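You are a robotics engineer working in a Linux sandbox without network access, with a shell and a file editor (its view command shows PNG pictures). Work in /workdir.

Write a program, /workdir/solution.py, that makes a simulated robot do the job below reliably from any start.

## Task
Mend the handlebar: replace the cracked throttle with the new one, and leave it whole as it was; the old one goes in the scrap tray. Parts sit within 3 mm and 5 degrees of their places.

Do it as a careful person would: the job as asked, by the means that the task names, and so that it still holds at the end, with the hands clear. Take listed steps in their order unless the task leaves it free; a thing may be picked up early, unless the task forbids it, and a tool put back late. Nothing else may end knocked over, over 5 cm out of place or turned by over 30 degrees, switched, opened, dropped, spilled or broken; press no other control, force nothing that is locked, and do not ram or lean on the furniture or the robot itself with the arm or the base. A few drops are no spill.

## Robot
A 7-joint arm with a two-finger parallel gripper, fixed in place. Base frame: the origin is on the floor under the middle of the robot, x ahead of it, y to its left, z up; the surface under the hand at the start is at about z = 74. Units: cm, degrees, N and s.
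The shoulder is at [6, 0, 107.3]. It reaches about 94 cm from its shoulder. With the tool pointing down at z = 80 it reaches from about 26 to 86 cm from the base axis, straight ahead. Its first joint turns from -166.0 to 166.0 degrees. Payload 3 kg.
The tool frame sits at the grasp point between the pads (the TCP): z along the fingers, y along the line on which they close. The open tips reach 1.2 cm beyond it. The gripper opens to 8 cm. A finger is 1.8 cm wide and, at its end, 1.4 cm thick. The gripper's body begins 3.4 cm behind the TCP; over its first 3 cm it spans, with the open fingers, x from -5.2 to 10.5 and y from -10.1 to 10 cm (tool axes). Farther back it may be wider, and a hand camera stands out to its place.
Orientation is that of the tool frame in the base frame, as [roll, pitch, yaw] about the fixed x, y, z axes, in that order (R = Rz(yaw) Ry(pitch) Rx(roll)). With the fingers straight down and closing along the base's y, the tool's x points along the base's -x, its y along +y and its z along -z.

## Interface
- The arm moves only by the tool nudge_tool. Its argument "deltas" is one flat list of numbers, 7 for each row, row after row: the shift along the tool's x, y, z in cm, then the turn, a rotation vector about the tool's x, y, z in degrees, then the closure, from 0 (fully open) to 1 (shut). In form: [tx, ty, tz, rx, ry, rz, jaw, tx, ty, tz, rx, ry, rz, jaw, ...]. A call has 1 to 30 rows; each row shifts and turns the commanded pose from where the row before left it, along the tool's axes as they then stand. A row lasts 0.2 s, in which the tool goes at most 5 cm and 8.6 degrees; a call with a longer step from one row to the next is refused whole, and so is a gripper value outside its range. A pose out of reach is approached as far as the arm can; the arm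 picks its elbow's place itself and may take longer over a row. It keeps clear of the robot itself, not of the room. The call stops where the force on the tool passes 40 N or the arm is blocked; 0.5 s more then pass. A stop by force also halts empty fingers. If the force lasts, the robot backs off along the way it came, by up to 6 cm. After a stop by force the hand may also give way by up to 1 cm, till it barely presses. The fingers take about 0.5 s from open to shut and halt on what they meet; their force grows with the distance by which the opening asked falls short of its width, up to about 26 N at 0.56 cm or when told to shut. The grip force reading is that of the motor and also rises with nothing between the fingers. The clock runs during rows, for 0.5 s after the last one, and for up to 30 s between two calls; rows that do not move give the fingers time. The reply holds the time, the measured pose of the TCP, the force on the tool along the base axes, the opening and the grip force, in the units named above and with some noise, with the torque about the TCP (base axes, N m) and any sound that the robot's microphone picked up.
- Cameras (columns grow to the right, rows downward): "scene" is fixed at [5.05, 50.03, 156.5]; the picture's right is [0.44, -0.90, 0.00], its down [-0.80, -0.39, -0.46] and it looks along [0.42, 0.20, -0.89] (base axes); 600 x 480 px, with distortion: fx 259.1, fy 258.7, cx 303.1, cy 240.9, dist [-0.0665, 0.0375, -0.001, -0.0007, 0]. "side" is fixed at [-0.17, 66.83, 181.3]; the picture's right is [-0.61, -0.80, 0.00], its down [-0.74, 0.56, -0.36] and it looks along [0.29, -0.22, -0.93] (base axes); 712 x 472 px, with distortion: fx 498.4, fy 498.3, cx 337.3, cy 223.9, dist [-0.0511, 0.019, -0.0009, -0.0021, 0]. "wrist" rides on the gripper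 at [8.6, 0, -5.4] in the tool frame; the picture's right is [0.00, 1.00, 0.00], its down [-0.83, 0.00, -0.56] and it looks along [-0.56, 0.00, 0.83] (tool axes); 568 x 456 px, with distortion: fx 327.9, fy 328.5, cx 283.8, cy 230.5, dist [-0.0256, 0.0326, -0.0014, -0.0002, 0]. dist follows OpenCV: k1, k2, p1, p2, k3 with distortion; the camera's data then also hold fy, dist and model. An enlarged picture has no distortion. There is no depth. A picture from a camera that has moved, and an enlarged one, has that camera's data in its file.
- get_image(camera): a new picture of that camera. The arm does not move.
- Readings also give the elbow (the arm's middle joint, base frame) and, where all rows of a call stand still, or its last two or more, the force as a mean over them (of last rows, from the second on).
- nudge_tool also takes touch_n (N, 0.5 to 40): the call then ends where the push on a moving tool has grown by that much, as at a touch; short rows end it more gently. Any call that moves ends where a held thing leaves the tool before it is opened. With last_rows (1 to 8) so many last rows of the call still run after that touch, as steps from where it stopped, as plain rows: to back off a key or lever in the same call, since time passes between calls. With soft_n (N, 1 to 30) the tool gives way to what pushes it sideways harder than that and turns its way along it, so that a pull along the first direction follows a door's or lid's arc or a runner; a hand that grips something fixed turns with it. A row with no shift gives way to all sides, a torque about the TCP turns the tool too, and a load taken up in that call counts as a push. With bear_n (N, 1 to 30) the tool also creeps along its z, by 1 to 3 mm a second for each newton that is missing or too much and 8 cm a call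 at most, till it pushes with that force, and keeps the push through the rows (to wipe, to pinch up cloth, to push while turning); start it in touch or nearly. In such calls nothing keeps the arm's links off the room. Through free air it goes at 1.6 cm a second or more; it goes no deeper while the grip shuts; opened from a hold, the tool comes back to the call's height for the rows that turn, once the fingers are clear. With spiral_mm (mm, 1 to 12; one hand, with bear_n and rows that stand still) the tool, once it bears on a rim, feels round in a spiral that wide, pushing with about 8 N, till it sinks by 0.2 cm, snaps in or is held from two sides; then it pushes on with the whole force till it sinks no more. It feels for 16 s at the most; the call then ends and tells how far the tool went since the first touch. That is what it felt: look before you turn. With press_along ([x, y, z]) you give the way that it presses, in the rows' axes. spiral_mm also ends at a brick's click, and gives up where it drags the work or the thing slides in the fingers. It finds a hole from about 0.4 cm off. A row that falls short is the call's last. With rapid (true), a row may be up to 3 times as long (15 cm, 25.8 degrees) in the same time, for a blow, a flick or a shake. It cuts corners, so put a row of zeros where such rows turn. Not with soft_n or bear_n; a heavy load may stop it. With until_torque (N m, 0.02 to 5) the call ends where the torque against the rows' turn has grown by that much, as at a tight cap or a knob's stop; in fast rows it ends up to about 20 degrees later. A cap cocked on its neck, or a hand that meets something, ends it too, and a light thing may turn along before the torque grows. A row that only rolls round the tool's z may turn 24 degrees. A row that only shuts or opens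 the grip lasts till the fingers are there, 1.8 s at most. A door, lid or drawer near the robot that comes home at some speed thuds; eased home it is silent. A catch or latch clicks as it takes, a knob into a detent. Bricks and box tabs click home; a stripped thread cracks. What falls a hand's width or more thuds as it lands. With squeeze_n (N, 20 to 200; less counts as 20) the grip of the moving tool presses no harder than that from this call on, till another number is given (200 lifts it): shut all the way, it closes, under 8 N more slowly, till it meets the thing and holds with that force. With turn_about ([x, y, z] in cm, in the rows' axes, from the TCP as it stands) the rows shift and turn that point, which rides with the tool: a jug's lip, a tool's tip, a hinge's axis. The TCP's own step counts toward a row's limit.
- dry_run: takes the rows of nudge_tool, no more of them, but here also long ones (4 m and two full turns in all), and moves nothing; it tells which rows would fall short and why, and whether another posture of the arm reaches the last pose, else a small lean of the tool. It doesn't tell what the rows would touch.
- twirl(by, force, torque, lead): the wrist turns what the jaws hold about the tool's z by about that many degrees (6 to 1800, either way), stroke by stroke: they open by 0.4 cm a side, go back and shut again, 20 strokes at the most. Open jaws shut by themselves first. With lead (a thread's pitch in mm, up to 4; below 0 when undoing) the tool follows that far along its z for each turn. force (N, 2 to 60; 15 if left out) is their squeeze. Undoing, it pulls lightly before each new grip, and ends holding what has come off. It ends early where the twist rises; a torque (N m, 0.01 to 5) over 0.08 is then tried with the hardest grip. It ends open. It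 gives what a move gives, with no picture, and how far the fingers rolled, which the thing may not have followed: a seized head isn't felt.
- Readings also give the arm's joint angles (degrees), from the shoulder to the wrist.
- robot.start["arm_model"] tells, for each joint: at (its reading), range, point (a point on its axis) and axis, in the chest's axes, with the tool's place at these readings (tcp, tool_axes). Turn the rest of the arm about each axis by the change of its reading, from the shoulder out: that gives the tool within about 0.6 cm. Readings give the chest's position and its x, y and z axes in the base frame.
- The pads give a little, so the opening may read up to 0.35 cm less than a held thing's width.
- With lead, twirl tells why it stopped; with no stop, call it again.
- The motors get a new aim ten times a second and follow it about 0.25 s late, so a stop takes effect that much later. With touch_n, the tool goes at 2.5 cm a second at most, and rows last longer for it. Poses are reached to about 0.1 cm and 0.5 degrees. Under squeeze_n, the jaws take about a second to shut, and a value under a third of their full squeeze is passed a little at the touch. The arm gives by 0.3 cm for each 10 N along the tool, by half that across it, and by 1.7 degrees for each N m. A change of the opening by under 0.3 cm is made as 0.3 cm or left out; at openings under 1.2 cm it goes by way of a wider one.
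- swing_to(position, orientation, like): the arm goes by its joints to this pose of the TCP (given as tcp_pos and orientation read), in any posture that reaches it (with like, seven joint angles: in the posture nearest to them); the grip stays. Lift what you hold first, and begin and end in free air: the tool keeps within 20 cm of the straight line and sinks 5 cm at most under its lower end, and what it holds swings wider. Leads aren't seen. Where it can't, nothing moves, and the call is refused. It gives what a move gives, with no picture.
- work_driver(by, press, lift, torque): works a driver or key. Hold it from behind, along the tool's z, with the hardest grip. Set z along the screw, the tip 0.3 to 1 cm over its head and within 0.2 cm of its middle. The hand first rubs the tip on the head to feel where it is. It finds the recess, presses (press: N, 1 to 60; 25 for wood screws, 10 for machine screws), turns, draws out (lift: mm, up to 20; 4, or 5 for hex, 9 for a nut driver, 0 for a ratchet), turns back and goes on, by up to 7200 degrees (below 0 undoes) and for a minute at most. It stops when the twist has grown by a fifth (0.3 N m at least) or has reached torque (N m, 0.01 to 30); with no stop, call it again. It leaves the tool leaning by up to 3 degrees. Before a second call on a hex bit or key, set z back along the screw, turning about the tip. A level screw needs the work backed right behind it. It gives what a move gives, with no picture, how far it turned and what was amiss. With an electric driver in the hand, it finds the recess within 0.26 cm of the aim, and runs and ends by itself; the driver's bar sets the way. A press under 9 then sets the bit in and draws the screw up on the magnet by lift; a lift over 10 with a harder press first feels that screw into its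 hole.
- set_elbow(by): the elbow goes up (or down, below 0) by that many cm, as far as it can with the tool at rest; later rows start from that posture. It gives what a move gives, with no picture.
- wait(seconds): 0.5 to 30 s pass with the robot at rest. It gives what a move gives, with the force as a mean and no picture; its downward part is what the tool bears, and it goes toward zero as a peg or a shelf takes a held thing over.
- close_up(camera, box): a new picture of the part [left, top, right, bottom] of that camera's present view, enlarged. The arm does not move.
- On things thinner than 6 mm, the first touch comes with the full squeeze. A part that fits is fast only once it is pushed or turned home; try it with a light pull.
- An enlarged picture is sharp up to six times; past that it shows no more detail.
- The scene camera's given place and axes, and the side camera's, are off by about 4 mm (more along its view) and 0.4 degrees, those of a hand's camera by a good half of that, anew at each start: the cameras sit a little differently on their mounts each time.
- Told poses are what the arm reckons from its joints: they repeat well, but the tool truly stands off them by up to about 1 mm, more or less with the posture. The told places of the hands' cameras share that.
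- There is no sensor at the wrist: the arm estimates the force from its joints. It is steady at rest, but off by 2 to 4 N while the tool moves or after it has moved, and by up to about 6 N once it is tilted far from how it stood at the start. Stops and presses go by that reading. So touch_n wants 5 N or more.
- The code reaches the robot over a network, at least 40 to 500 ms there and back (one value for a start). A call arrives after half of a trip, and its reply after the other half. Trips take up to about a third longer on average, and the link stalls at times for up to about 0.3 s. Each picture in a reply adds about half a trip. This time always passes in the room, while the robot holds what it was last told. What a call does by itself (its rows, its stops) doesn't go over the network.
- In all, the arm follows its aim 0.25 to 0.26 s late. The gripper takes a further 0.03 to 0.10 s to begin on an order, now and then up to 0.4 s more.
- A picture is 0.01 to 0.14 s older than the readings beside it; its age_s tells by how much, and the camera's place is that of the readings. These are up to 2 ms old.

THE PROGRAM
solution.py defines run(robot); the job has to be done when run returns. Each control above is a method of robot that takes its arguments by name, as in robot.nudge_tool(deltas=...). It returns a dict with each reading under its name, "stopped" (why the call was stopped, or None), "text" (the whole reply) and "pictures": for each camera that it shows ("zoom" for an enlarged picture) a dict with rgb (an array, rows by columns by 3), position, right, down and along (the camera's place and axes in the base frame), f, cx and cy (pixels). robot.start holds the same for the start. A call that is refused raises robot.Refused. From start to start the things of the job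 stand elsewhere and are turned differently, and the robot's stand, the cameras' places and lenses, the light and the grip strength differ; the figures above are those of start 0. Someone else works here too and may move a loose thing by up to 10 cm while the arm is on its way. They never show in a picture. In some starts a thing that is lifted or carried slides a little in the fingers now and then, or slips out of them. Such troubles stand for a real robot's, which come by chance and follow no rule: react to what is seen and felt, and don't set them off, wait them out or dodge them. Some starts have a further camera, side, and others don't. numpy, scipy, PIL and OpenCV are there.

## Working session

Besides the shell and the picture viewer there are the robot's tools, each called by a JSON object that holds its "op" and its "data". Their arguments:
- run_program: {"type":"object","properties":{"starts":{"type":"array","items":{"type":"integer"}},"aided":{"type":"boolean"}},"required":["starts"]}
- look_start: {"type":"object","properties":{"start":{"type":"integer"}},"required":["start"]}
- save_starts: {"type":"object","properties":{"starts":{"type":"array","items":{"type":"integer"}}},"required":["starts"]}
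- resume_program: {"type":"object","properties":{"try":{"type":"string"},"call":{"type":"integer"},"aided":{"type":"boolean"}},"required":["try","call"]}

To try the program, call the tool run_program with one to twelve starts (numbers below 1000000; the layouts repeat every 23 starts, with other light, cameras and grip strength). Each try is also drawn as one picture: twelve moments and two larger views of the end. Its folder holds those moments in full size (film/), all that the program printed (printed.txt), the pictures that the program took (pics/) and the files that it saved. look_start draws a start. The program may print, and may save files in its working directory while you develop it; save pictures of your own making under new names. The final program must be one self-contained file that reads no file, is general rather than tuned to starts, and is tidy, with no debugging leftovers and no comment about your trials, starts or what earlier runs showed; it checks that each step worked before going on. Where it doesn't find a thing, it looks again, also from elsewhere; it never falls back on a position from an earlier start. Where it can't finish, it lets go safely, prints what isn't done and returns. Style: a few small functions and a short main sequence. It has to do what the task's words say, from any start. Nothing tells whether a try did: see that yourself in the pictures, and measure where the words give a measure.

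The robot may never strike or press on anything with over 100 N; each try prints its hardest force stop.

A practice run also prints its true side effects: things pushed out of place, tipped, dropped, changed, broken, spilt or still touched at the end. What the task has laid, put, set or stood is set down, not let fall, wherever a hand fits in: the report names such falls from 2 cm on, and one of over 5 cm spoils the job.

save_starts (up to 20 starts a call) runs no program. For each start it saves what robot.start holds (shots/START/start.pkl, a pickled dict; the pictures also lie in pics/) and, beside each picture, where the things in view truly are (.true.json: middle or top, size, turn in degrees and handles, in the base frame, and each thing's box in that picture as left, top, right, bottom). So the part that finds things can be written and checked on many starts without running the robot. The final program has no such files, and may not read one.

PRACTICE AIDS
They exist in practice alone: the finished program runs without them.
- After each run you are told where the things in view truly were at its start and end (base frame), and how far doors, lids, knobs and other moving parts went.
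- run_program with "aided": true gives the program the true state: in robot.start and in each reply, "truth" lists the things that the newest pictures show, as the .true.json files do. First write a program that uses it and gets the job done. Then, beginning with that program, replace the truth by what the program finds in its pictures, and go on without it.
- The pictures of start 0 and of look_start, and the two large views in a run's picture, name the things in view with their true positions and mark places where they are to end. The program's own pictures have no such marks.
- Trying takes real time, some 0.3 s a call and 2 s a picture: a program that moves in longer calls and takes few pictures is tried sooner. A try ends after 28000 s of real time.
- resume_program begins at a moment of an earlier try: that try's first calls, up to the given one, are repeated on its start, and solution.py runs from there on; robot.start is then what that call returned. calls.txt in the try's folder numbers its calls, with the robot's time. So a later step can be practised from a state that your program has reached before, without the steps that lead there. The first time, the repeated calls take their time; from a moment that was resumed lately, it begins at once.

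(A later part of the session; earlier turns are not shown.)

```bash
cd /workdir && cat src/c_vision.py src/d_find.py src/z_debug.py; cat x4.py; cat mk.sh lg.sh sm.sh tr.sh ed.py
```

```text
# ------------------------------------------------------------------ vision

def ramp(x, none, full):
    return np.clip((x - none) / (full - none), 0, 1)


def likeness(rgb, colour):
    """How much colours, given as multiples of the table's colour, look like the named one."""
    logs = np.log(rgb + 0.04)
    warm, blue, light = logs[..., 0] - logs[..., 1], logs[..., 2] - logs[..., 1], rgb.mean(-1)
    if colour == "red":
        return ramp(warm, 0.55, 0.85)
    if colour == "brown":
        return ramp(warm, 0.27, 0.36) * ramp(warm, 0.75, 0.6) * ramp(blue, -0.12, -0.25) * ramp(blue, -0.8, -0.65)
    if colour == "wood":
        return ramp(warm, 0.07, 0.14) * ramp(warm, 0.36, 0.28) * ramp(blue, -0.12, -0.22) * ramp(blue, -0.65, -0.52)
    if colour == "yellow":
        return ramp(blue, -0.45, -0.65) * ramp(warm, 0.5, 0.35)
    if colour == "grey":
        return ramp(warm, 0.24, 0.14) * ramp(blue, -0.5, -0.25) * ramp(blue, 0.2, 0.1) * ramp(light, 1.0, 0.65)
    plain = ramp(warm, 0.17, 0.09) * ramp(blue, -0.22, -0.13)
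    if colour == "black":
        return plain * np.maximum(ramp(light, 0.65, 0.35), ramp(blue, 0.2, 0.35))
    return plain * ramp(blue, -0.01, -0.05) * ramp(light, 0.7, 1.0)


class Camera:
    """What is learnt about the wrist camera: its colour balance and its mounting error."""

    def __init__(self, picture, tool):
        self.mount = inv(tool) @ told_pose(picture)
        self.error = np.eye(4)
        self.white = None


def told_pose(picture):
    return frame(picture["position"], picture["right"], picture["along"])


class View:
    """One picture of the wrist camera."""

    def __init__(self, picture, camera, opening):
        self.camera, self.told = camera, told_pose(picture)
        self.raw = cv2.GaussianBlur(picture["rgb"].astype(np.float32), (0, 0), 0.8)
        self.f = np.array([picture["f"], picture.get("fy", picture["f"])])
        self.centre = np.array([picture["cx"], picture["cy"]])
        self.lens = np.array(picture.get("dist", np.zeros(5)), float)
        self.tool = self.told @ inv(camera.mount)
        self.fingers = [(FINGER, self.tool @ turn(UP, a) @ shift(Y * opening / 2)) for a in (0, 180)]

    @property
    def pose(self):
        return self.told @ self.camera.error

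    def white(self):
        if self.camera.white is not None:
            return self.camera.white
        pixels = self.raw[::4, ::4].reshape(-1, 3)
        plain = pixels[np.ptp(pixels, axis=1) < 0.25 * pixels.mean(1) + 1]
        return np.median(plain[plain.mean(1) >= np.median(plain.mean(1))], axis=0) * 0.92 + 1

    def project(self, points):
        local = carry(inv(self.pose), points)
        x, y = np.moveaxis(local[..., :2] / np.maximum(local[..., 2:], 0.5), -1, 0).clip(-2, 2)
        k1, k2, p1, p2, k3 = self.lens
        r2 = x * x + y * y
        gain = 1 + r2 * (k1 + r2 * (k2 + r2 * k3))
        return np.stack([x * gain + 2 * p1 * x * y + p2 * (r2 + 2 * x * x),
                         y * gain + 2 * p2 * x * y + p1 * (r2 + 2 * y * y)], -1) * self.f + self.centre

    def shows(self, points, margin=3):
        pixels = self.project(points)
        return ((pixels > margin) & (pixels < np.array(self.raw.shape[1::-1]) - margin)).all(-1)

    def colours(self, points):
        pixels = self.project(points).astype(np.float32)
        return cv2.remap(self.raw, pixels, None, cv2.INTER_LINEAR, borderMode=cv2.BORDER_REPLICATE) / self.white()

    def blobs(self, colour, z, least, most, known=()):
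        """Patches of a colour off the known things, as seen on the level z: their points, if their area (cm2) is in range."""
        mask = (likeness(self.raw / self.white(), colour) > 0.5).astype(np.uint8)
        for solids, pose in [*self.fingers, *known]:
            for solid in solids:
                points = carry(pose, solid.skin)
                pixels = self.project(points[self.shows(points, -30)]).astype(np.int32)
                if len(pixels):
                    cv2.fillConvexPoly(mask, cv2.convexHull(pixels), 0)
        count, labels, stats, _ = cv2.connectedComponentsWithStats(cv2.morphologyEx(mask, cv2.MORPH_OPEN, np.ones((3, 3))))
        matrix = np.array([[self.f[0], 0, self.centre[0]], [0, self.f[1], self.centre[1]], [0, 0, 1]])
        for k in np.flatnonzero(stats[1:, cv2.CC_STAT_AREA] > 15) + 1:
            pixels = np.argwhere(labels == k)[::3, ::-1].astype(float)
            flat = cv2.undistortPoints(pixels[:, None], matrix, self.lens)[:, 0]
            rays = np.c_[flat, np.ones(len(flat))] @ self.pose[:3, :3].T
            depth = (z - self.pose[2, 3]) / np.minimum(rays[:, 2], -0.05)
            if least < 3 * np.sum((depth / self.f[0]) ** 2 / np.linalg.norm(rays, axis=1)) < most:
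                yield at(self.pose) + rays * depth[:, None]


def outline(solids, pose, view, hiding=()):
    """The visible outline of a thing: points, outward directions and the colour within."""
    eye = carry(inv(pose), at(view.pose))
    found = []
    for solid in solids:
        points, tangents, side1, side2 = solid.edges.transpose(1, 0, 2)
        rim = np.sum((points - eye) * side1, 1) * np.sum((points - eye) * side2, 1) < 0
        points, out = points[rim], unit(np.cross(tangents[rim], points[rim] - eye))
        out *= np.sign(np.sum(out * (side1 + side2)[rim], 1))[:, None]
        probe = points + 0.03 * out
        keep = view.shows(carry(pose, points)) & (np.abs(np.sum(unit(points - eye) * tangents[rim], 1)) < 0.9)
        for other in solids:
            if other is not solid:
                keep &= other.entry(eye, probe) > (1e9 if other.colour == solid.colour else 0.985)
        for others, place in [*view.fingers, *hiding]:
            into = inv(place) @ pose
            for other in others:
                alike = other.colour == solid.colour
                keep &= other.entry(carry(into, eye), carry(into, probe)) > (1e9 if alike else 0.985)
        if keep.any():
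            found.append((carry(pose, points[keep]), out[keep] @ pose[:3, :3].T, solid.colour))
    return found


def edges_near(view, points, out, colour, reach):
    """Search across an outline, reach pixels each way: offsets (cm), pixel sizes (cm) and certainties."""
    size = np.linalg.norm(points - at(view.pose), axis=1) / view.f[0]
    pitch = max(0.5, reach / 12)
    steps = np.arange(-24, 25) * pitch
    rgb = view.colours(points[:, None] + out[:, None] * (size[:, None] * steps)[..., None])
    drop = -gaussian_filter1d(likeness(rgb, colour), 3, axis=1, order=1) * 7.5
    if reach > 3:
        response = drop.clip(0)
    else:
        change = np.linalg.norm(gaussian_filter1d(rgb, 1.5, axis=1, order=1), axis=2)
        response = change * (0.25 + drop.clip(0)[:, 24:25]) * 18 / (0.3 + rgb.mean((1, 2))[:, None])
    best = np.argmax(response * np.exp(-0.5 * (steps / reach) ** 2) * (np.abs(steps) <= 1.5 * reach), axis=1).clip(1, 47)
    before, peak, after = (response[np.arange(len(best)), best + k] for k in (-1, 0, 1))
    fine = (0.5 * (after - before) / np.maximum(2 * peak - before - after, 1e-9)).clip(-1, 1)
    return (steps[best] + fine * pitch) * size, size, ramp(peak, 0.1, 0.6)


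def fit(solids, pose, views, give, reaches, hiding=(), camera_give=(0, 0)):
    """Move a thing till its outline lies on the edges in the views.

    give holds how far it may be off: along its axes (cm) and about them (degrees).
    With camera_give (cm, degrees), the camera's mounting error is found as well.
    """
    camera = views[0].camera
    first, first_error = pose, camera.error
    spread = np.r_[give, np.repeat(camera_give, 3)] + 1e-6
    for reach in reaches:
        rows, offsets, weights = [], [], []
        for view in views:
            for points, out, colour in outline(solids, pose, view, hiding):
                offset, size, sure = edges_near(view, points, out, colour, reach)
                pulls = [np.c_[out @ of[:3, :3], np.radians(np.cross(points - at(of), out)) @ of[:3, :3]]
                         for of in (pose, view.pose)]
                rows.append(np.c_[pulls[0], -pulls[1]] / size[:, None])
                offsets.append(offset / size)
                weights.append(sure)
        if not rows:
            break
        rows, offsets, weights = np.vstack(rows), np.concatenate(offsets), np.concatenate(weights)
        so_far = np.concatenate([[*at(m), *rotation(m)] for m in (inv(first) @ pose, inv(first_error) @ camera.error)])
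        noise, step = reach / 3, np.zeros(12)
        for width in (3, 1.5, 1, 1):
            w = weights / (1 + ((offsets - rows @ step) / (width * noise)) ** 2) ** 2 / (3 * noise) ** 2
            step = np.linalg.solve(rows.T * w @ rows + np.diag(spread ** -2.0), rows.T * w @ offsets - so_far / spread ** 2)
        pose = pose @ shift(step[:3]) @ turn(step[3:6])
        camera.error = camera.error @ shift(step[6:9]) @ turn(step[9:])
    return pose


def agreement(solids, pose, view, hiding=(), reach=2.5):
    """The share of a thing's outline that the view bears out; nan if too little of it is in sight."""
    marks = []
    for points, out, colour in outline(solids, pose, view, hiding):
        offset, size, sure = edges_near(view, points, out, colour, reach)
        inside = likeness(view.colours((points - out * np.maximum(0.2, 3 * size)[:, None])[None])[0], colour)
        marks += list(sure * ramp(np.abs(offset / size), 1.2 * reach, 0.5 * reach) * ramp(inside, 0.05, 0.4))
    return np.mean(marks) if len(marks) > 14 else np.nan


COARSE, FINE = (24, 12, 8, 5), (4, 2.5, 1.5, 1.5)
ON_TABLE, ON_BAR = (5, 5, 0.1, 0, 0, 20), (1, 0.05, 0.05, 0, 0.5, 0.5)
LOOSE, FALLEN, IN_HAND = (1, 1, 1, 0, 3, 15), (1, 1, 1, 0, 10, 15), (0.5, 0.5, 0.5, 0, 3, 3)


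def judge(solids, pose, views, hiding=(), reach=2.5):
    marks = [agreement(solids, pose, view, hiding, reach) for view in views]
    marks = [m for m in marks if not np.isnan(m)]
    return np.mean(marks) if marks else 0.0


def best_fit(solids, guesses, views, give, hiding=(), keep=3):
    """The best of the fits that begin at the most promising guesses, with its agreement."""
    guesses = sorted(guesses, key=lambda g: -judge(solids, g, views, hiding, 12))[:keep]
    fits = [fit(solids, g, views, give, COARSE + FINE, hiding) for g in guesses]
    return better(*((judge(solids, f, views, hiding), f) for f in fits))


def better(*finds):
    return max(finds, key=lambda find: find[0], default=(0.0, None))


def find_mounting(views):
    """Find the camera's mounting error from where it sees the open fingers' pads."""
    views = [copy.copy(view) for view in views]
    for view in views:
        view.told, view.fingers = view.camera.mount, []
    fit(OPEN_PADS, np.eye(4), views, np.zeros(6), COARSE[1:] + FINE, camera_give=(0.3, 0.1))


def long_axis(points):
    """The middle of a flat patch and the way of its length."""
    middle, (length, width), degrees = cv2.minAreaRect(points[:, :2].astype(np.float32))
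    return shift([*middle, 0]) @ turn(UP, degrees + 90 * (width > length))


def spot_bar(view, table):
    """The bar's free end, found by the red collar that has a brown grip beside it."""
    level = table + BAR_HEIGHT
    collars = [b.mean(0) for b in view.blobs("red", level, 1, 25)]
    grips = [b.mean(0) for b in view.blobs("brown", level, 5, 80)]
    guesses = [frame(c, g - c) @ shift(-X * COLLAR.seat) for c in collars for g in grips if 2 < np.linalg.norm(g - c) < 7]
    return best_fit(ASSEMBLY, guesses, [view], (3, 3, 3, 0, 0, 20))


def spot_flat(solids, views, table, way, hiding):
    """A tray or a rest on the table, whose length points more or less that way."""
    size = np.ptp(solids[0].corners, axis=0)
    area = size[0] * size[1]
    guesses = []
    for view in views:
        for blob in view.blobs(solids[0].colour, table + size[2] / 2, area / 5, area * 3):
            middle = shift(UP * table) @ long_axis(blob)
            middle = middle @ turn(UP, 180 * (axis_of(middle) @ way < 0))
            guesses += [middle @ shift(X * dx + Y * dy) @ turn(UP, yaw)
                        for yaw in ((0,) if size[0] > 20 else (0, 45, 90, 135))
                        for dx, dy in ((0, 0), (-4, 0), (4, 0), (0, -3), (0, 3))]
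    return best_fit(solids, guesses, views, ON_TABLE, hiding, 4)


def spot_leaflet(views, bar, hiding):
    guesses = [bar @ shift([x, y, -BAR_HEIGHT]) @ turn(UP, yaw) for x in (-12, -5, 2) for y in range(9, 28, 3) for yaw in (-8, 4, 14)]
    return best_fit(LEAFLET.solids, guesses, views, ON_TABLE, hiding, 4)


def spot_part(part, middle, views, table, hiding):
    """A loose part near a point: lying in any direction, or standing on an end."""
    place = shift([*middle[:2], table])
    flat = [shift(UP * lift) @ resting(part, place @ turn(UP, yaw)) for yaw in range(0, 360, 30) for lift in (0, 1.4)]
    standing = [resting(part, place @ turn(Y, tilt)) for tilt in (90, -90)]
    guesses = [shift(X * dx + Y * dy) @ g for g in flat + standing for dx, dy in ((0, 0), (1.2, 0), (-1.2, 0), (0, 1.2), (0, -1.2))]
    return best_fit(part.solids, guesses, views, FALLEN, hiding, 6)


def spot_on_bar(part, bench, views, hiding):
    guesses = [bench.bar @ shift(X * x) for x in np.arange(part.seat, 1.5, 0.7)]
    return best_fit(part.solids, guesses, views, ON_BAR, hiding)


def leads(part, bench, views, hiding):
    """Poses at which the views may show a part, the likeliest first."""
    known = [(thing.solids, pose) for thing, pose in bench.places.items() if thing not in (part, REST, TRAY)]
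    area, middles = 2 * part.radius * (part.outer - part.inner), []
    for view in views:
        for blob in view.blobs(part.colour, bench.table + 2, area / 4, 3 * area + 10, known):
            if all(np.linalg.norm(blob.mean(0) - middle) > 2 for middle in middles):
                middles.append(blob.mean(0))
    middles = [middle for middle in middles if np.linalg.norm(middle - carry(bench.bar, -10 * X)) < 45]
    middles.sort(key=lambda middle: np.linalg.norm(middle - at(bench.places[part])))
    found = [best_fit(part.solids, [bench.places[part]], views, LOOSE, hiding), spot_on_bar(part, bench, views, hiding)]
    found += [spot_part(part, middle, views, bench.table, hiding) for middle in middles[:8]]
    return [pose for score, pose in sorted(found, key=lambda pair: -pair[0]) if score > 0.35 and bench.has_room_for(part, pose)]


# ---- development hooks
import pickle, traceback, time
np.set_printoptions(precision=2, suppress=True, linewidth=220)
_KEYS = ('time_s','tcp_pos','orientation','force','moment','opening','grasp_force','joint angles','elbow','chest position','chest axes',"joints allow a turn about the tool's z of")
_S = {'job': None, 'n': 0, 'truth': {}, 'pics': [], 't': 0}
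def log(*a): print(*a, file=open('log.txt', 'a'))
def _bf(pose):
    j = _S['job']
    d = inv(j.bench.bar) @ pose if j and j.bench else pose
    return '%s ax%s' % (at(d), axis_of(d))
class _Robot:
    def __init__(s, r): s.r, s.start, s.Refused = r, r.start, r.Refused
    def __getattr__(s, name):
        def call(**k):
            r = getattr(s.r, name)(**k); _S['n'] += 1
            for t in r.get('truth', []):
                if 'centre' in t:
                    j = _S['job']; old = _S['truth'].get(t['name']); _S['truth'][t['name']] = (_S['n'], t)
                    if j.part and j.part.name == t['name']: _S['truth'][t['name']] = (_S['n'], {**t, 'held': 1}); log('      true in tool', carry(inv(j.arm.tool), np.array(t['centre'])), t.get('yaw'), t.get('tilt')) if name == 'get_image' else 0
                    elif old and not old[1].get('held') and np.linalg.norm(np.subtract(t['centre'], old[1]['centre'])) > 0.8 and j.bench:
                        log('      MOVED', t['name'], 'between', old[0], _S['n'], carry(inv(j.bench.bar), np.array([old[1]['centre'], t['centre']])).tolist().__repr__()[:0], carry(inv(j.bench.bar), np.array(old[1]['centre'])), carry(inv(j.bench.bar), np.array(t['centre'])), old[1].get('yaw'), t.get('yaw'), t.get('tilt'))
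            if name == 'get_image':
                j = _S['job']; _S['pics'].append((_S['n'], r['pictures'][k['camera']], j.arm.opening))
            elif 'tcp_pos' in r:
                _S['t'] = r['time_s']
                ex = [l[:110] for l in r['text'].split('\n') if l.split(':')[0] not in _KEYS and not l.startswith(('stops so far', 'mean force'))]
                j = _S['job']; P = shift(r['tcp_pos']); R = j.bench.bar[:3, :3] if j and j.bench else np.eye(3)
                log('  #%d %.0fs' % (_S['n'], r['time_s']), 'tcp', _bf(P).split(' ax')[0], 'err', (at(P) - at(j.arm.aim)) @ R, 'F', (np.array(r['force']) @ R).round(0), 'op', r['opening'], r['grasp_force'], 'q', np.round(r['joint angles'][4:]), {a: b for a, b in k.items() if a != 'deltas'} or '', ex or '')
            return r
        return call
def _wrap(name, after=None):
    f = globals()[name]
    def g(*a, **k):
        log(name, *[getattr(x, 'name', getattr(x, '__name__', '')) for x in a[1:]])
        try: out = f(*a, **k)
        finally:
            if after: after(*a, **k)
        return out
    globals()[name] = g
def _cmp(part, pose):
    n, t = _S['truth'].get(part.name, (0, None))
    return 'truth err %s' % ((at(pose) - np.array(t['centre'])) @ _S['job'].bench.bar[:3, :3]) if n == _S['n'] else ''
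_judge = judge
def judge(*a, **k):
    _S['score'] = _judge(*a, **k); return _S['score']
_best_fit = best_fit
def best_fit(*a, **k):
    out = _best_fit(*a, **k); _S['score'] = out[0]; return out
def _after_part(job, part, *a, **k):
    if part in job.bench.places: log('    seen', part.name, _bf(job.bench.places[part]), 'score %.2f' % _S['score'], _cmp(part, job.bench.places[part]))
def _after_hold(job):
    if job.part: h = inv(job.hold.tool); log('    held', job.part.name, 'in tool', at(h), 'ax', axis_of(h).round(3), 'at', _bf(job.held_pose()), 'score %.2f' % _S['score'], _cmp(job.part, job.held_pose()))
def _after_survey(job, *a):
    if job.bench: log('    bar', at(job.bench.bar), job.bench.bar[:3, 0].round(3), 'cam', at(job.camera.error), rotation(job.camera.error), [(t.name, _bf(p)) for t, p in job.bench.places.items() if t not in FITTED and t is not BAR])
for _n, _a in dict(check_part=_after_part, check_hold=_after_hold, first_survey=_after_survey, pick_up=None, set_down=None, slide_on=None, let_go=None, find_bar=None, measure_bar=None, get_clear=None, lay_down=None, survey=_after_survey, find_part=_after_part).items():
    if _n in globals(): _wrap(_n, _a)
_init = Job.__init__
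def _job_init(self, robot): _S['job'] = self; _init(self, robot)
Job.__init__ = _job_init
_tinit = Trouble.__init__
def _trouble(self, text): _tinit(self, text); log('TROUBLE', text)
Trouble.__init__ = _trouble
_run = run
def run(robot):
    try: _run(_Robot(robot))
    except Trouble: pass
    except Exception: log(traceback.format_exc()); print(traceback.format_exc()[-300:])
    finally:
        j = _S['job']
        pickle.dump(dict(pics=[(n, {**p, 'rgb': None}, o) for n, p, o in _S['pics']], mount=j.camera.mount, error=j.camera.error, white=j.camera.white, places={t.name: p for t, p in j.bench.places.items()} if j.bench else {}), open('state.pkl', 'wb'))

EXP = [('static hi', (4, 0, 2.3), (0, 0, 0)), ('low +n2.5', (6, -6, -5.5), (0, 0.5, 0)), ('hi -n2.5', (4, 0, 2.3), (0, -0.5, 0)),
       ('rise mid', (4, 0, -3), (0, 0, 0.6)), ('static hi', (4, 0, 0.3), (0, 0, 0)), ('low +n6', (6, -6, -5.5), (0, 1.2, 0)),
       ('hi -u6', (6, 0, 1), (-1.0, 0, 0)), ('hi +n2.5', (4, -2, 2.3), (0, 0.5, 0))]
def _run(robot):
    job = Job(robot); get_to_know(job); b = job.bench; arm = job.arm
    for st in STEPS[:PRE]: bring(job, *st)
    for part in WHICH:
      for name, p, v in EXP:
        for _ in range(8):
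            try:
                pick_up(job, part, IN_ITS_SEAT)
                if job.part:
                    pose = destination(job, IN_ITS_SEAT)
                    if b.on_bar(pose): break
                    put(job, IN_ITS_SEAT)
            except Trouble as t:
                print('  T', t); get_clear(job); survey(job, part)
        v = b.bar[:3, :3] @ np.array(v, float); p = np.array(p, float) + X * (-part.inner - 0.7)
        tool = shift(carry(b.bar, p) - at(pose)) @ pose @ job.hold.tool
        travel(job, shift(-3 * v) @ tool)
        rows = []
        for k in range(5): rows += [*(v @ arm.aim[:3, :3]), 0, 0, 0, arm.closure if k < 1 else 0.4]
        arm.nudge(rows); arm.aim = arm.tool; arm.closure = 0.4
        b.places[part] = lying(part, job.held_pose(), b.table); job.part = None
        job.robot.wait(seconds=2)
        get_clear(job); survey(job, part)
        d = inv(b.bar) @ b.places[part]
        print(part.name[-6:], name, (at(d) - p)[:2].round(), axis_of(d).round(1))
PRE, WHICH = 2, [COLLAR, CAP]
#!/bin/bash
cd /workdir; if [ "$1" = final ]; then cat src/[a-y]_*.py > solution.py; else cat src/[a-y]_*.py src/z_debug.py $@ > solution.py; fi; python3 -c "import ast;ast.parse(open('solution.py').read())"; wc -l solution.py
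#!/bin/bash
# usage: lg.sh run from to
sed -n "${2:-1},${3:-9999}p" /workdir/runs/$1/log.txt | grep -v '^  File\|^    [a-z_]*(\|~~\|try:' | sed "s/\['mean force[^]]*\]'\]//; s/the force on the tool changed by as much as was asked.*/TOUCH/; s/, 'spiral_mm.*}/}/; s/ q \[[^]]*\]//" | cut -c1-${4:-200}
#!/bin/bash
# summary of runs: lowest scores, troubles, moves
for d in /workdir/runs/$1*/; do echo "== $(basename $d) $(grep -m1 '    bar' $d/log.txt | sed 's/.*cam/cam/; s/\[(.*//') zerr $(grep -m1 'seen bar end' $d/log.txt | sed 's/.*truth err//')"; grep -h '    held\|    seen' $d/log.txt | sed 's/ *\(held\|seen\) \([a-z ]*\).*score \([0-9.]*\).*/\3 \1 \2/' | sort -n | head -3 | tr '\n' ';'; echo; grep -h 'TROUBLE\|MOVED\|Error' $d/log.txt | cut -c1-200; done
#!/bin/bash
# context of each trouble in a run
for n in $(grep -n '^TROUBLE' /workdir/runs/$1/log.txt | cut -d: -f1); do /workdir/lg.sh $1 $((n-${2:-6})) $((n+${3:-12})) 150; echo ------; done
def sub(f,a,b,n=1):
    s=open(f).read(); assert s.count(a)>=1,(f,a); open(f,'w').write(s.replace(a,b) if n==0 else s.replace(a,b,n))
def between(f,a,b,new):
    s=open(f).read(); i=s.index(a); j=s.index(b,i) if b else len(s); open(f,'w').write(s[:i]+new+s[j:])
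A,B,C,D,E,P,G,H,Z=['/workdir/src/'+n+'.py' for n in 'a_geometry b_things c_vision d_find e_arm f_plan g_look h_job z_debug'.split()]
```

```bash
cd /workdir && ls runs | tail -8; ls runs/033*; cat t10.py t11.py t13.py t14.py
```

```text
032_start40
032_start41
032_start42
032_start43
033_start15
033_start2
033_start21
033_start9
runs/033_start15:
calls.txt
film
film.png
log.txt
pics
printed.txt
solution.py
state.pkl

runs/033_start2:
calls.txt
film
film.png
log.txt
pics
printed.txt
solution.py
state.pkl

runs/033_start21:
calls.txt
film
film.png
log.txt
pics
printed.txt
solution.py
state.pkl

runs/033_start9:
calls.txt
film
film.png
log.txt
pics
printed.txt
solution.py
state.pkl
from dev import *
import sys
def bench_of(run):
    S,cam=state(run); T={t.name:t for t in (*PARTS,BAR,REST,TRAY,LEAFLET)}
    b=Bench(S['places']['handlebar'])
    for k in (REST,TRAY,LEAFLET):
        if k.name in S['places']: b.places[k]=S['places'][k.name]
    b.places[NEW]=b.places[REST]@shift(CRADLE)
    return b
RUNS={}
for d in sorted(glob.glob('runs/02[4-9]_*')+glob.glob('runs/030_*')):
    if os.path.exists(d+'/state.pkl'):
        S=pickle.load(open(d+'/state.pkl','rb'))
        if 'leaflet' in S['places']: RUNS[int(d.split('start')[1])%23]=os.path.basename(d)
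def state(run):
    S=pickle.load(open(f'/workdir/runs/{run}/state.pkl','rb')); return S,None
def stripped(b):
    for part,g in ((CAP,the_rest),(GRIP,the_rest),(COLLAR,the_rest),(OLD,the_tray)):
        sp=g(b,part); b.places[part]=min(sp,key=lambda s:s[0])[1]
    return b
if __name__=='__main__':
    for i in sorted(RUNS):
        b=bench_of(RUNS[i]); d=lambda t:inv(b.bar)@b.places[t]
        print(i,RUNS[i],at(b.bar)[:2].round(),'dist %.0f'%((at(b.bar)-SHOULDER)@b.bar[:3,1]),'side %.0f'%((at(b.bar)-SHOULDER)@b.bar[:3,0]),*['%s %s %.0f'%(t.name[-4:],at(d(t))[:2].round(),np.degrees(np.arctan2(*axis_of(d(t))[1::-1]))) for t in (REST,TRAY,LEAFLET)])
from t10 import *
def scenario(i,part):
    b=stripped(bench_of(RUNS[i]))
    order=[NEW,COLLAR,GRIP,CAP]
    if part in order:
        for p in order[:order.index(part)]: b.places[p]=b.seat(p)
    return b
def drop(b,part,rng):
    pts=b.obstacles(but=part)
    while True:
        place=b.bar@shift([rng.uniform(-12,18),rng.uniform(-14,10),-BAR_HEIGHT])@turn(UP,rng.normal(0,30))
        up=part in (COLLAR,CAP) and rng.random()<0.25
        pose=resting(part,place@turn(Y,90 if up else 0))
        if part_room(part,pose,pts)<0.05 or (at(inv(b.places[LEAFLET])@pose)[1]>-1) or (np.abs(at(inv(b.places[REST])@pose)[:2])<[17.5,3]).all(): continue
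        kind='up' if up else 'free'
        if not up and rng.random()<0.7:
            d=pose[:3,1]*rng.choice([1,1,-1]); kind='wall'
            for k in range(150):
                if part_room(part,shift(d*0.2)@pose,pts)<0.15: break
                pose=shift(d*0.2)@pose
            else: continue
        return pose,kind
if __name__=='__main__':
    rng=np.random.default_rng(int(sys.argv[1])); t=time.time(); out=[]
    for n in range(int(sys.argv[2])):
        i=rng.choice(sorted(RUNS)); part=[NEW,COLLAR,GRIP,CAP][rng.integers(4)]
        b=scenario(i,part); pose,kind=drop(b,part,rng); b.places[part]=pose
        h=plan_grasp(b,part,the_table(b,part))
        d=inv(b.bar)@pose
        out.append((i,part.name,pose,kind,h is not None))
        if h is None: print(i,part.name,kind,at(d)[:2].round(),axis_of(d).round(2),'leaflet gap %.1f rest %.1f'%(at(inv(b.places[LEAFLET])@pose)[1],at(inv(b.places[REST])@pose)[1]),'r %.0f'%np.linalg.norm((at(pose)-SHOULDER)[:2]),flush=True)
    pickle.dump(out,open(f'mc{sys.argv[1]}.pkl','wb')); print(np.mean([o[-1] for o in out]),time.time()-t)
# offline: routes of the whole job
from t11 import *
class FakeArm:
    def __init__(s,tool): s.aim=tool; s.opening=5.; s.log=[]
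    @property
    def tool(s): return s.aim
    def move(s,*way,pace=4): s.log.append([s.aim,*way]); s.aim=way[-1]
def short(b,way):
    P=[at(inv(b.bar)@p)+[0,0,10.5] for p in way]; Q=[P[0]]
    for p in P[1:]:
        if np.linalg.norm(p-Q[-1])>0.3: Q.append(p)
    return '>'.join('%.0f,%.0f,%.0f'%tuple(q) for q in Q)
if __name__=='__main__':
  for i in map(int,sys.argv[1:]):
    b=bench_of(RUNS[i]); job=Job.__new__(Job); job.bench=b; job.part=None; job.arm=FakeArm(b.bar@shift([0,-5,12])@turn(UP,-90)@DOWN); t=time.time(); print('layout',i)
    for part,goal in STEPS:
      for _ in range(2):
        if goal.holds_at(b,part,b.places[part]): break
        h=plan_grasp(b,part,goal.spots(b,part)) or plan_grasp(b,part,the_table(b,part)); pose=b.places[part]
        job.arm.opening=h.width+1.6; travel(job,way_out(pose@h.tool)[-1]); e=short(b,job.arm.log[-1])
        job.part,job.hold=part,h; del b.places[part]; job.arm.opening=h.width
        job.arm.aim=way_off(b,part,pose,pose@h.tool)[-1] if b.on_bar(pose) else way_out(pose@h.tool)[2]
        pose=destination(job,goal); tool=pose@h.tool
        travel(job, shift(UP * 2.5) @ way_off(b, part, pose, tool)[-1] if b.on_bar(pose) else way_out(tool)[2])
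        print('  ',part.name[-8:],short(b,job.arm.log[-1]),'r%.1f'%job.room(steps_along(job.arm.log[-1],1.5)),'| n_empty',e.count('>'))
        b.places[part]=pose; job.part=None; job.arm.aim=way_out(tool)[-1]
    print('   %.0fs'%(time.time()-t))
from t13 import *
O=pickle.load(open(f'mc{sys.argv[1]}.pkl','rb')); T={t.name:t for t in PARTS}
import collections; R=collections.Counter(); t0=time.time()
for i,name,pose,kind,good in O:
    part=T[name]; b=scenario(i,part); b.places[part]=pose; d=inv(b.bar)@pose
    job=Job.__new__(Job); job.bench=b; job.part=None; job.arm=FakeArm(b.bar@shift([5,-5,12])@turn(UP,-90)@DOWN)
    job.arm.feel=lambda *w,**k: job.arm.move(*w)
    stage='plan'
    try:
        h=plan_grasp(b,part,the_table(b,part)); proper=h is not None
        h=h or rough_hold(b,part); stage='travel'
        job.arm.opening=min(8,h.width+h.slack); travel(job,way_out(pose@h.tool)[-1])
        job.part,job.hold=part,h; del b.places[part]; job.arm.opening=h.width; job.arm.aim=way_out(pose@h.tool)[2]; stage='carry'
        if proper:
            p=destination(job,IN_ITS_SEAT); tool=p@h.tool
            travel(job, shift(UP * 2.5) @ way_off(b, part, p, tool)[-1] if b.on_bar(p) else way_out(tool)[2]); R['proper']+=1; continue
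        n=len(job.arm.log); lay_down(job)
        if len(job.arm.log)==n: raise Trouble('no spot')
        p=job.held_pose(); 
        if kind!='up':
            y=job.arm.aim[:3,1]*[1,1,0]; a=axis_of(p)
            a=y*np.sign(a@y) if abs(a@y)>0.7 else a-unit(y)*(a@unit(y))
            p=frame(at(p),a*[1,1,0])
        p[2,3]=b.table; b.places[part]=resting(part,p); job.part=None; stage='again'
        if plan_grasp(b,part,the_table(b,part)) is None: raise Trouble('no proper at %s'%at(inv(b.bar)@p).round())
        R['rough']+=1
    except (Trouble,Lost) as e:
        R[stage]+=1
        if stage!='plan': print(i,name,kind,at(d)[:2].round(),axis_of(d).round(1),stage,proper,e,flush=True)
print(R,time.time()-t0)
```

```bash
cd /workdir && for s in 9 21 2 15; do echo == $s; cat runs/033_start$s/printed.txt | cut -c1-200 | head -50; tail -5 runs/033_start$s/log.txt | cut -c1-200; wc -l runs/033_start$s/log.txt; done
```

```text
== 9
collar static hi [-0. -0.] [ 1.  0. -0.]
  T stopped in row 5: the held thing left the tool; the commanded pose is now the measured one
  T the spacer collar is not where it was
  T stopped in row 5: the held thing left the tool; the commanded pose is now the measured one
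  T the hand met something on its way to the spacer collar
  T the hand met something on its way to the spacer collar
  T the hand met something on its way to the spacer collar
  T the spacer collar is not where it was
  T the spacer collar is not where it was
collar low +n2.5 [-0.  3.] [0. 0. 1.]
  T the spacer collar is not where it was
  T the spacer collar is not where it was
  T the spacer collar is not where it was
  T the spacer collar must be laid where the hand has more room
collar hi -n2.5 [ 3. -2.] [0. 0. 1.]
  T stopped in row 3: the held thing left the tool; the commanded pose is now the measured one
  T the spacer collar must be laid where the hand has more room
  T the fingers have not closed on the spacer collar
  T stopped in row 5: the held thing left the tool; the commanded pose is now the measured one
  #538 1078s tcp [10.96 -1.6   5.86] err [ 0.02  0.05 -0.02] F [-1.  1. -2.] op 5.12 0.0 q [  26.   44. -139.]  
  #540 1082s tcp [ 6.71 -7.39  5.42] err [ 0.02 -0.07 -0.01] F [-1. -1. -0.] op 5.12 0.0 q [ 41.  44. -61.]  
    seen spacer collar [ 6.58 -1.58 -9.86] ax[0.02 0.03 1.  ] score 0.99 truth err [-0.26 -0.07 -0.04]
    bar [58.6  21.4  84.51] [ 0.71 -0.7   0.  ] cam [0.08 0.21 0.11] [0.07 0.21 0.09] [('parts rest', '[ -1.18 -17.13 -10.56] ax[ 1.    0.07 -0.  ]'), ('scrap tray', '[-11.04   3.54 -10.53] ax[ 0.93  
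TROUBLE there is no clear way for the hand
673 runs/033_start9/log.txt
== 21
collar static hi [-0.  0.] [ 1.  0. -0.]
collar low +n2.5 [-7. -0.] [0. 0. 1.]
  T the spacer collar is not where it was
  T the spacer collar is not where it was
collar hi -n2.5 [ 1. -4.] [0. 0. 1.]
  #238 588s tcp [-7.14 -0.01  5.15] err [-0.07  0.    0.02] F [ 1. -1.  1.] op 5.19 0.1 q [-32.  55. -76.]  
  #239 592s tcp [-7.02  0.06  0.25] err [ 0.06  0.06 -0.08] F [ 1. -0.  2.] op 5.19 0.1 q [-36.  50. -74.] {'touch_n': 8} 
  #240 594s tcp [-7.03  0.03  0.25] err [ 0.05  0.02 -0.08] F [ 1. -0.  2.] op 3.48 42.8 q [-36.  50. -74.]  
  #241 598s tcp [2.63 0.14 0.25] err [ 0.08  0.13 -0.09] F [ 0. -1.  2.] op 3.48 43.4 q [-35.  52. -83.]  
TROUBLE there is no clear way for the hand
306 runs/033_start21/log.txt
== 2
collar static hi [-0.  0.] [ 1.  0. -0.]
collar low +n2.5 [-0. -1.] [ 1.  0. -0.]
collar hi -n2.5 [-0.  1.] [ 1. -0. -0.]
  #143 337s tcp [10.3  -4.28 -3.5 ] err [0.01 0.02 0.08] F [ 1. -0.  1.] op 5.18 0.1 q [   2.   30. -126.]  
  #144 341s tcp [10.26 -4.26 -8.39] err [-0.01  0.04 -0.01] F [ 1.  0. -0.] op 5.18 0.0 q [   3.   26. -127.] {'touch_n': 8} 
  #145 342s tcp [10.25 -4.25 -8.42] err [-0.02  0.04 -0.04] F [ 1. -0.  1.] op 3.49 32.0 q [   3.   26. -127.]  
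  #146 344s tcp [10.34 -4.27 -5.6 ] err [ 0.06  0.03 -0.02] F [ 0. -0. -0.] op 3.49 32.4 q [   3.   29. -126.]  
TROUBLE there is no clear way for the hand
171 runs/033_start2/log.txt
== 15
collar static hi [-0.  0.] [ 1.  0. -0.]
  T stopped in row 5: the held thing left the tool; the commanded pose is now the measured one
collar low +n2.5 [6. 2.] [ 1.  0. -0.]
  T the spacer collar is not seen in the fingers
TROUBLE the spacer collar is not seen in the fingers
    held spacer collar in tool [ 0.   -0.    0.98] ax [-0. -1. -0.] at [12.1  -3.97 -5.85] ax[ 1. -0. -0.] score 0.45 truth err [-0.03  0.06  1.76]
get_clear
  #338 534s tcp [12.08 -3.93 -2.74] err [-0.03  0.04 -0.67] F [ 2. -1. -2.] op 0.0 28.7 q [ 19.  36. -30.]  ['stopped in row 4: the held thing left the tool; the commanded pose is now the measured one
TROUBLE stopped in row 4: the held thing left the tool; the commanded pose is now the measured one
460 runs/033_start15/log.txt
```

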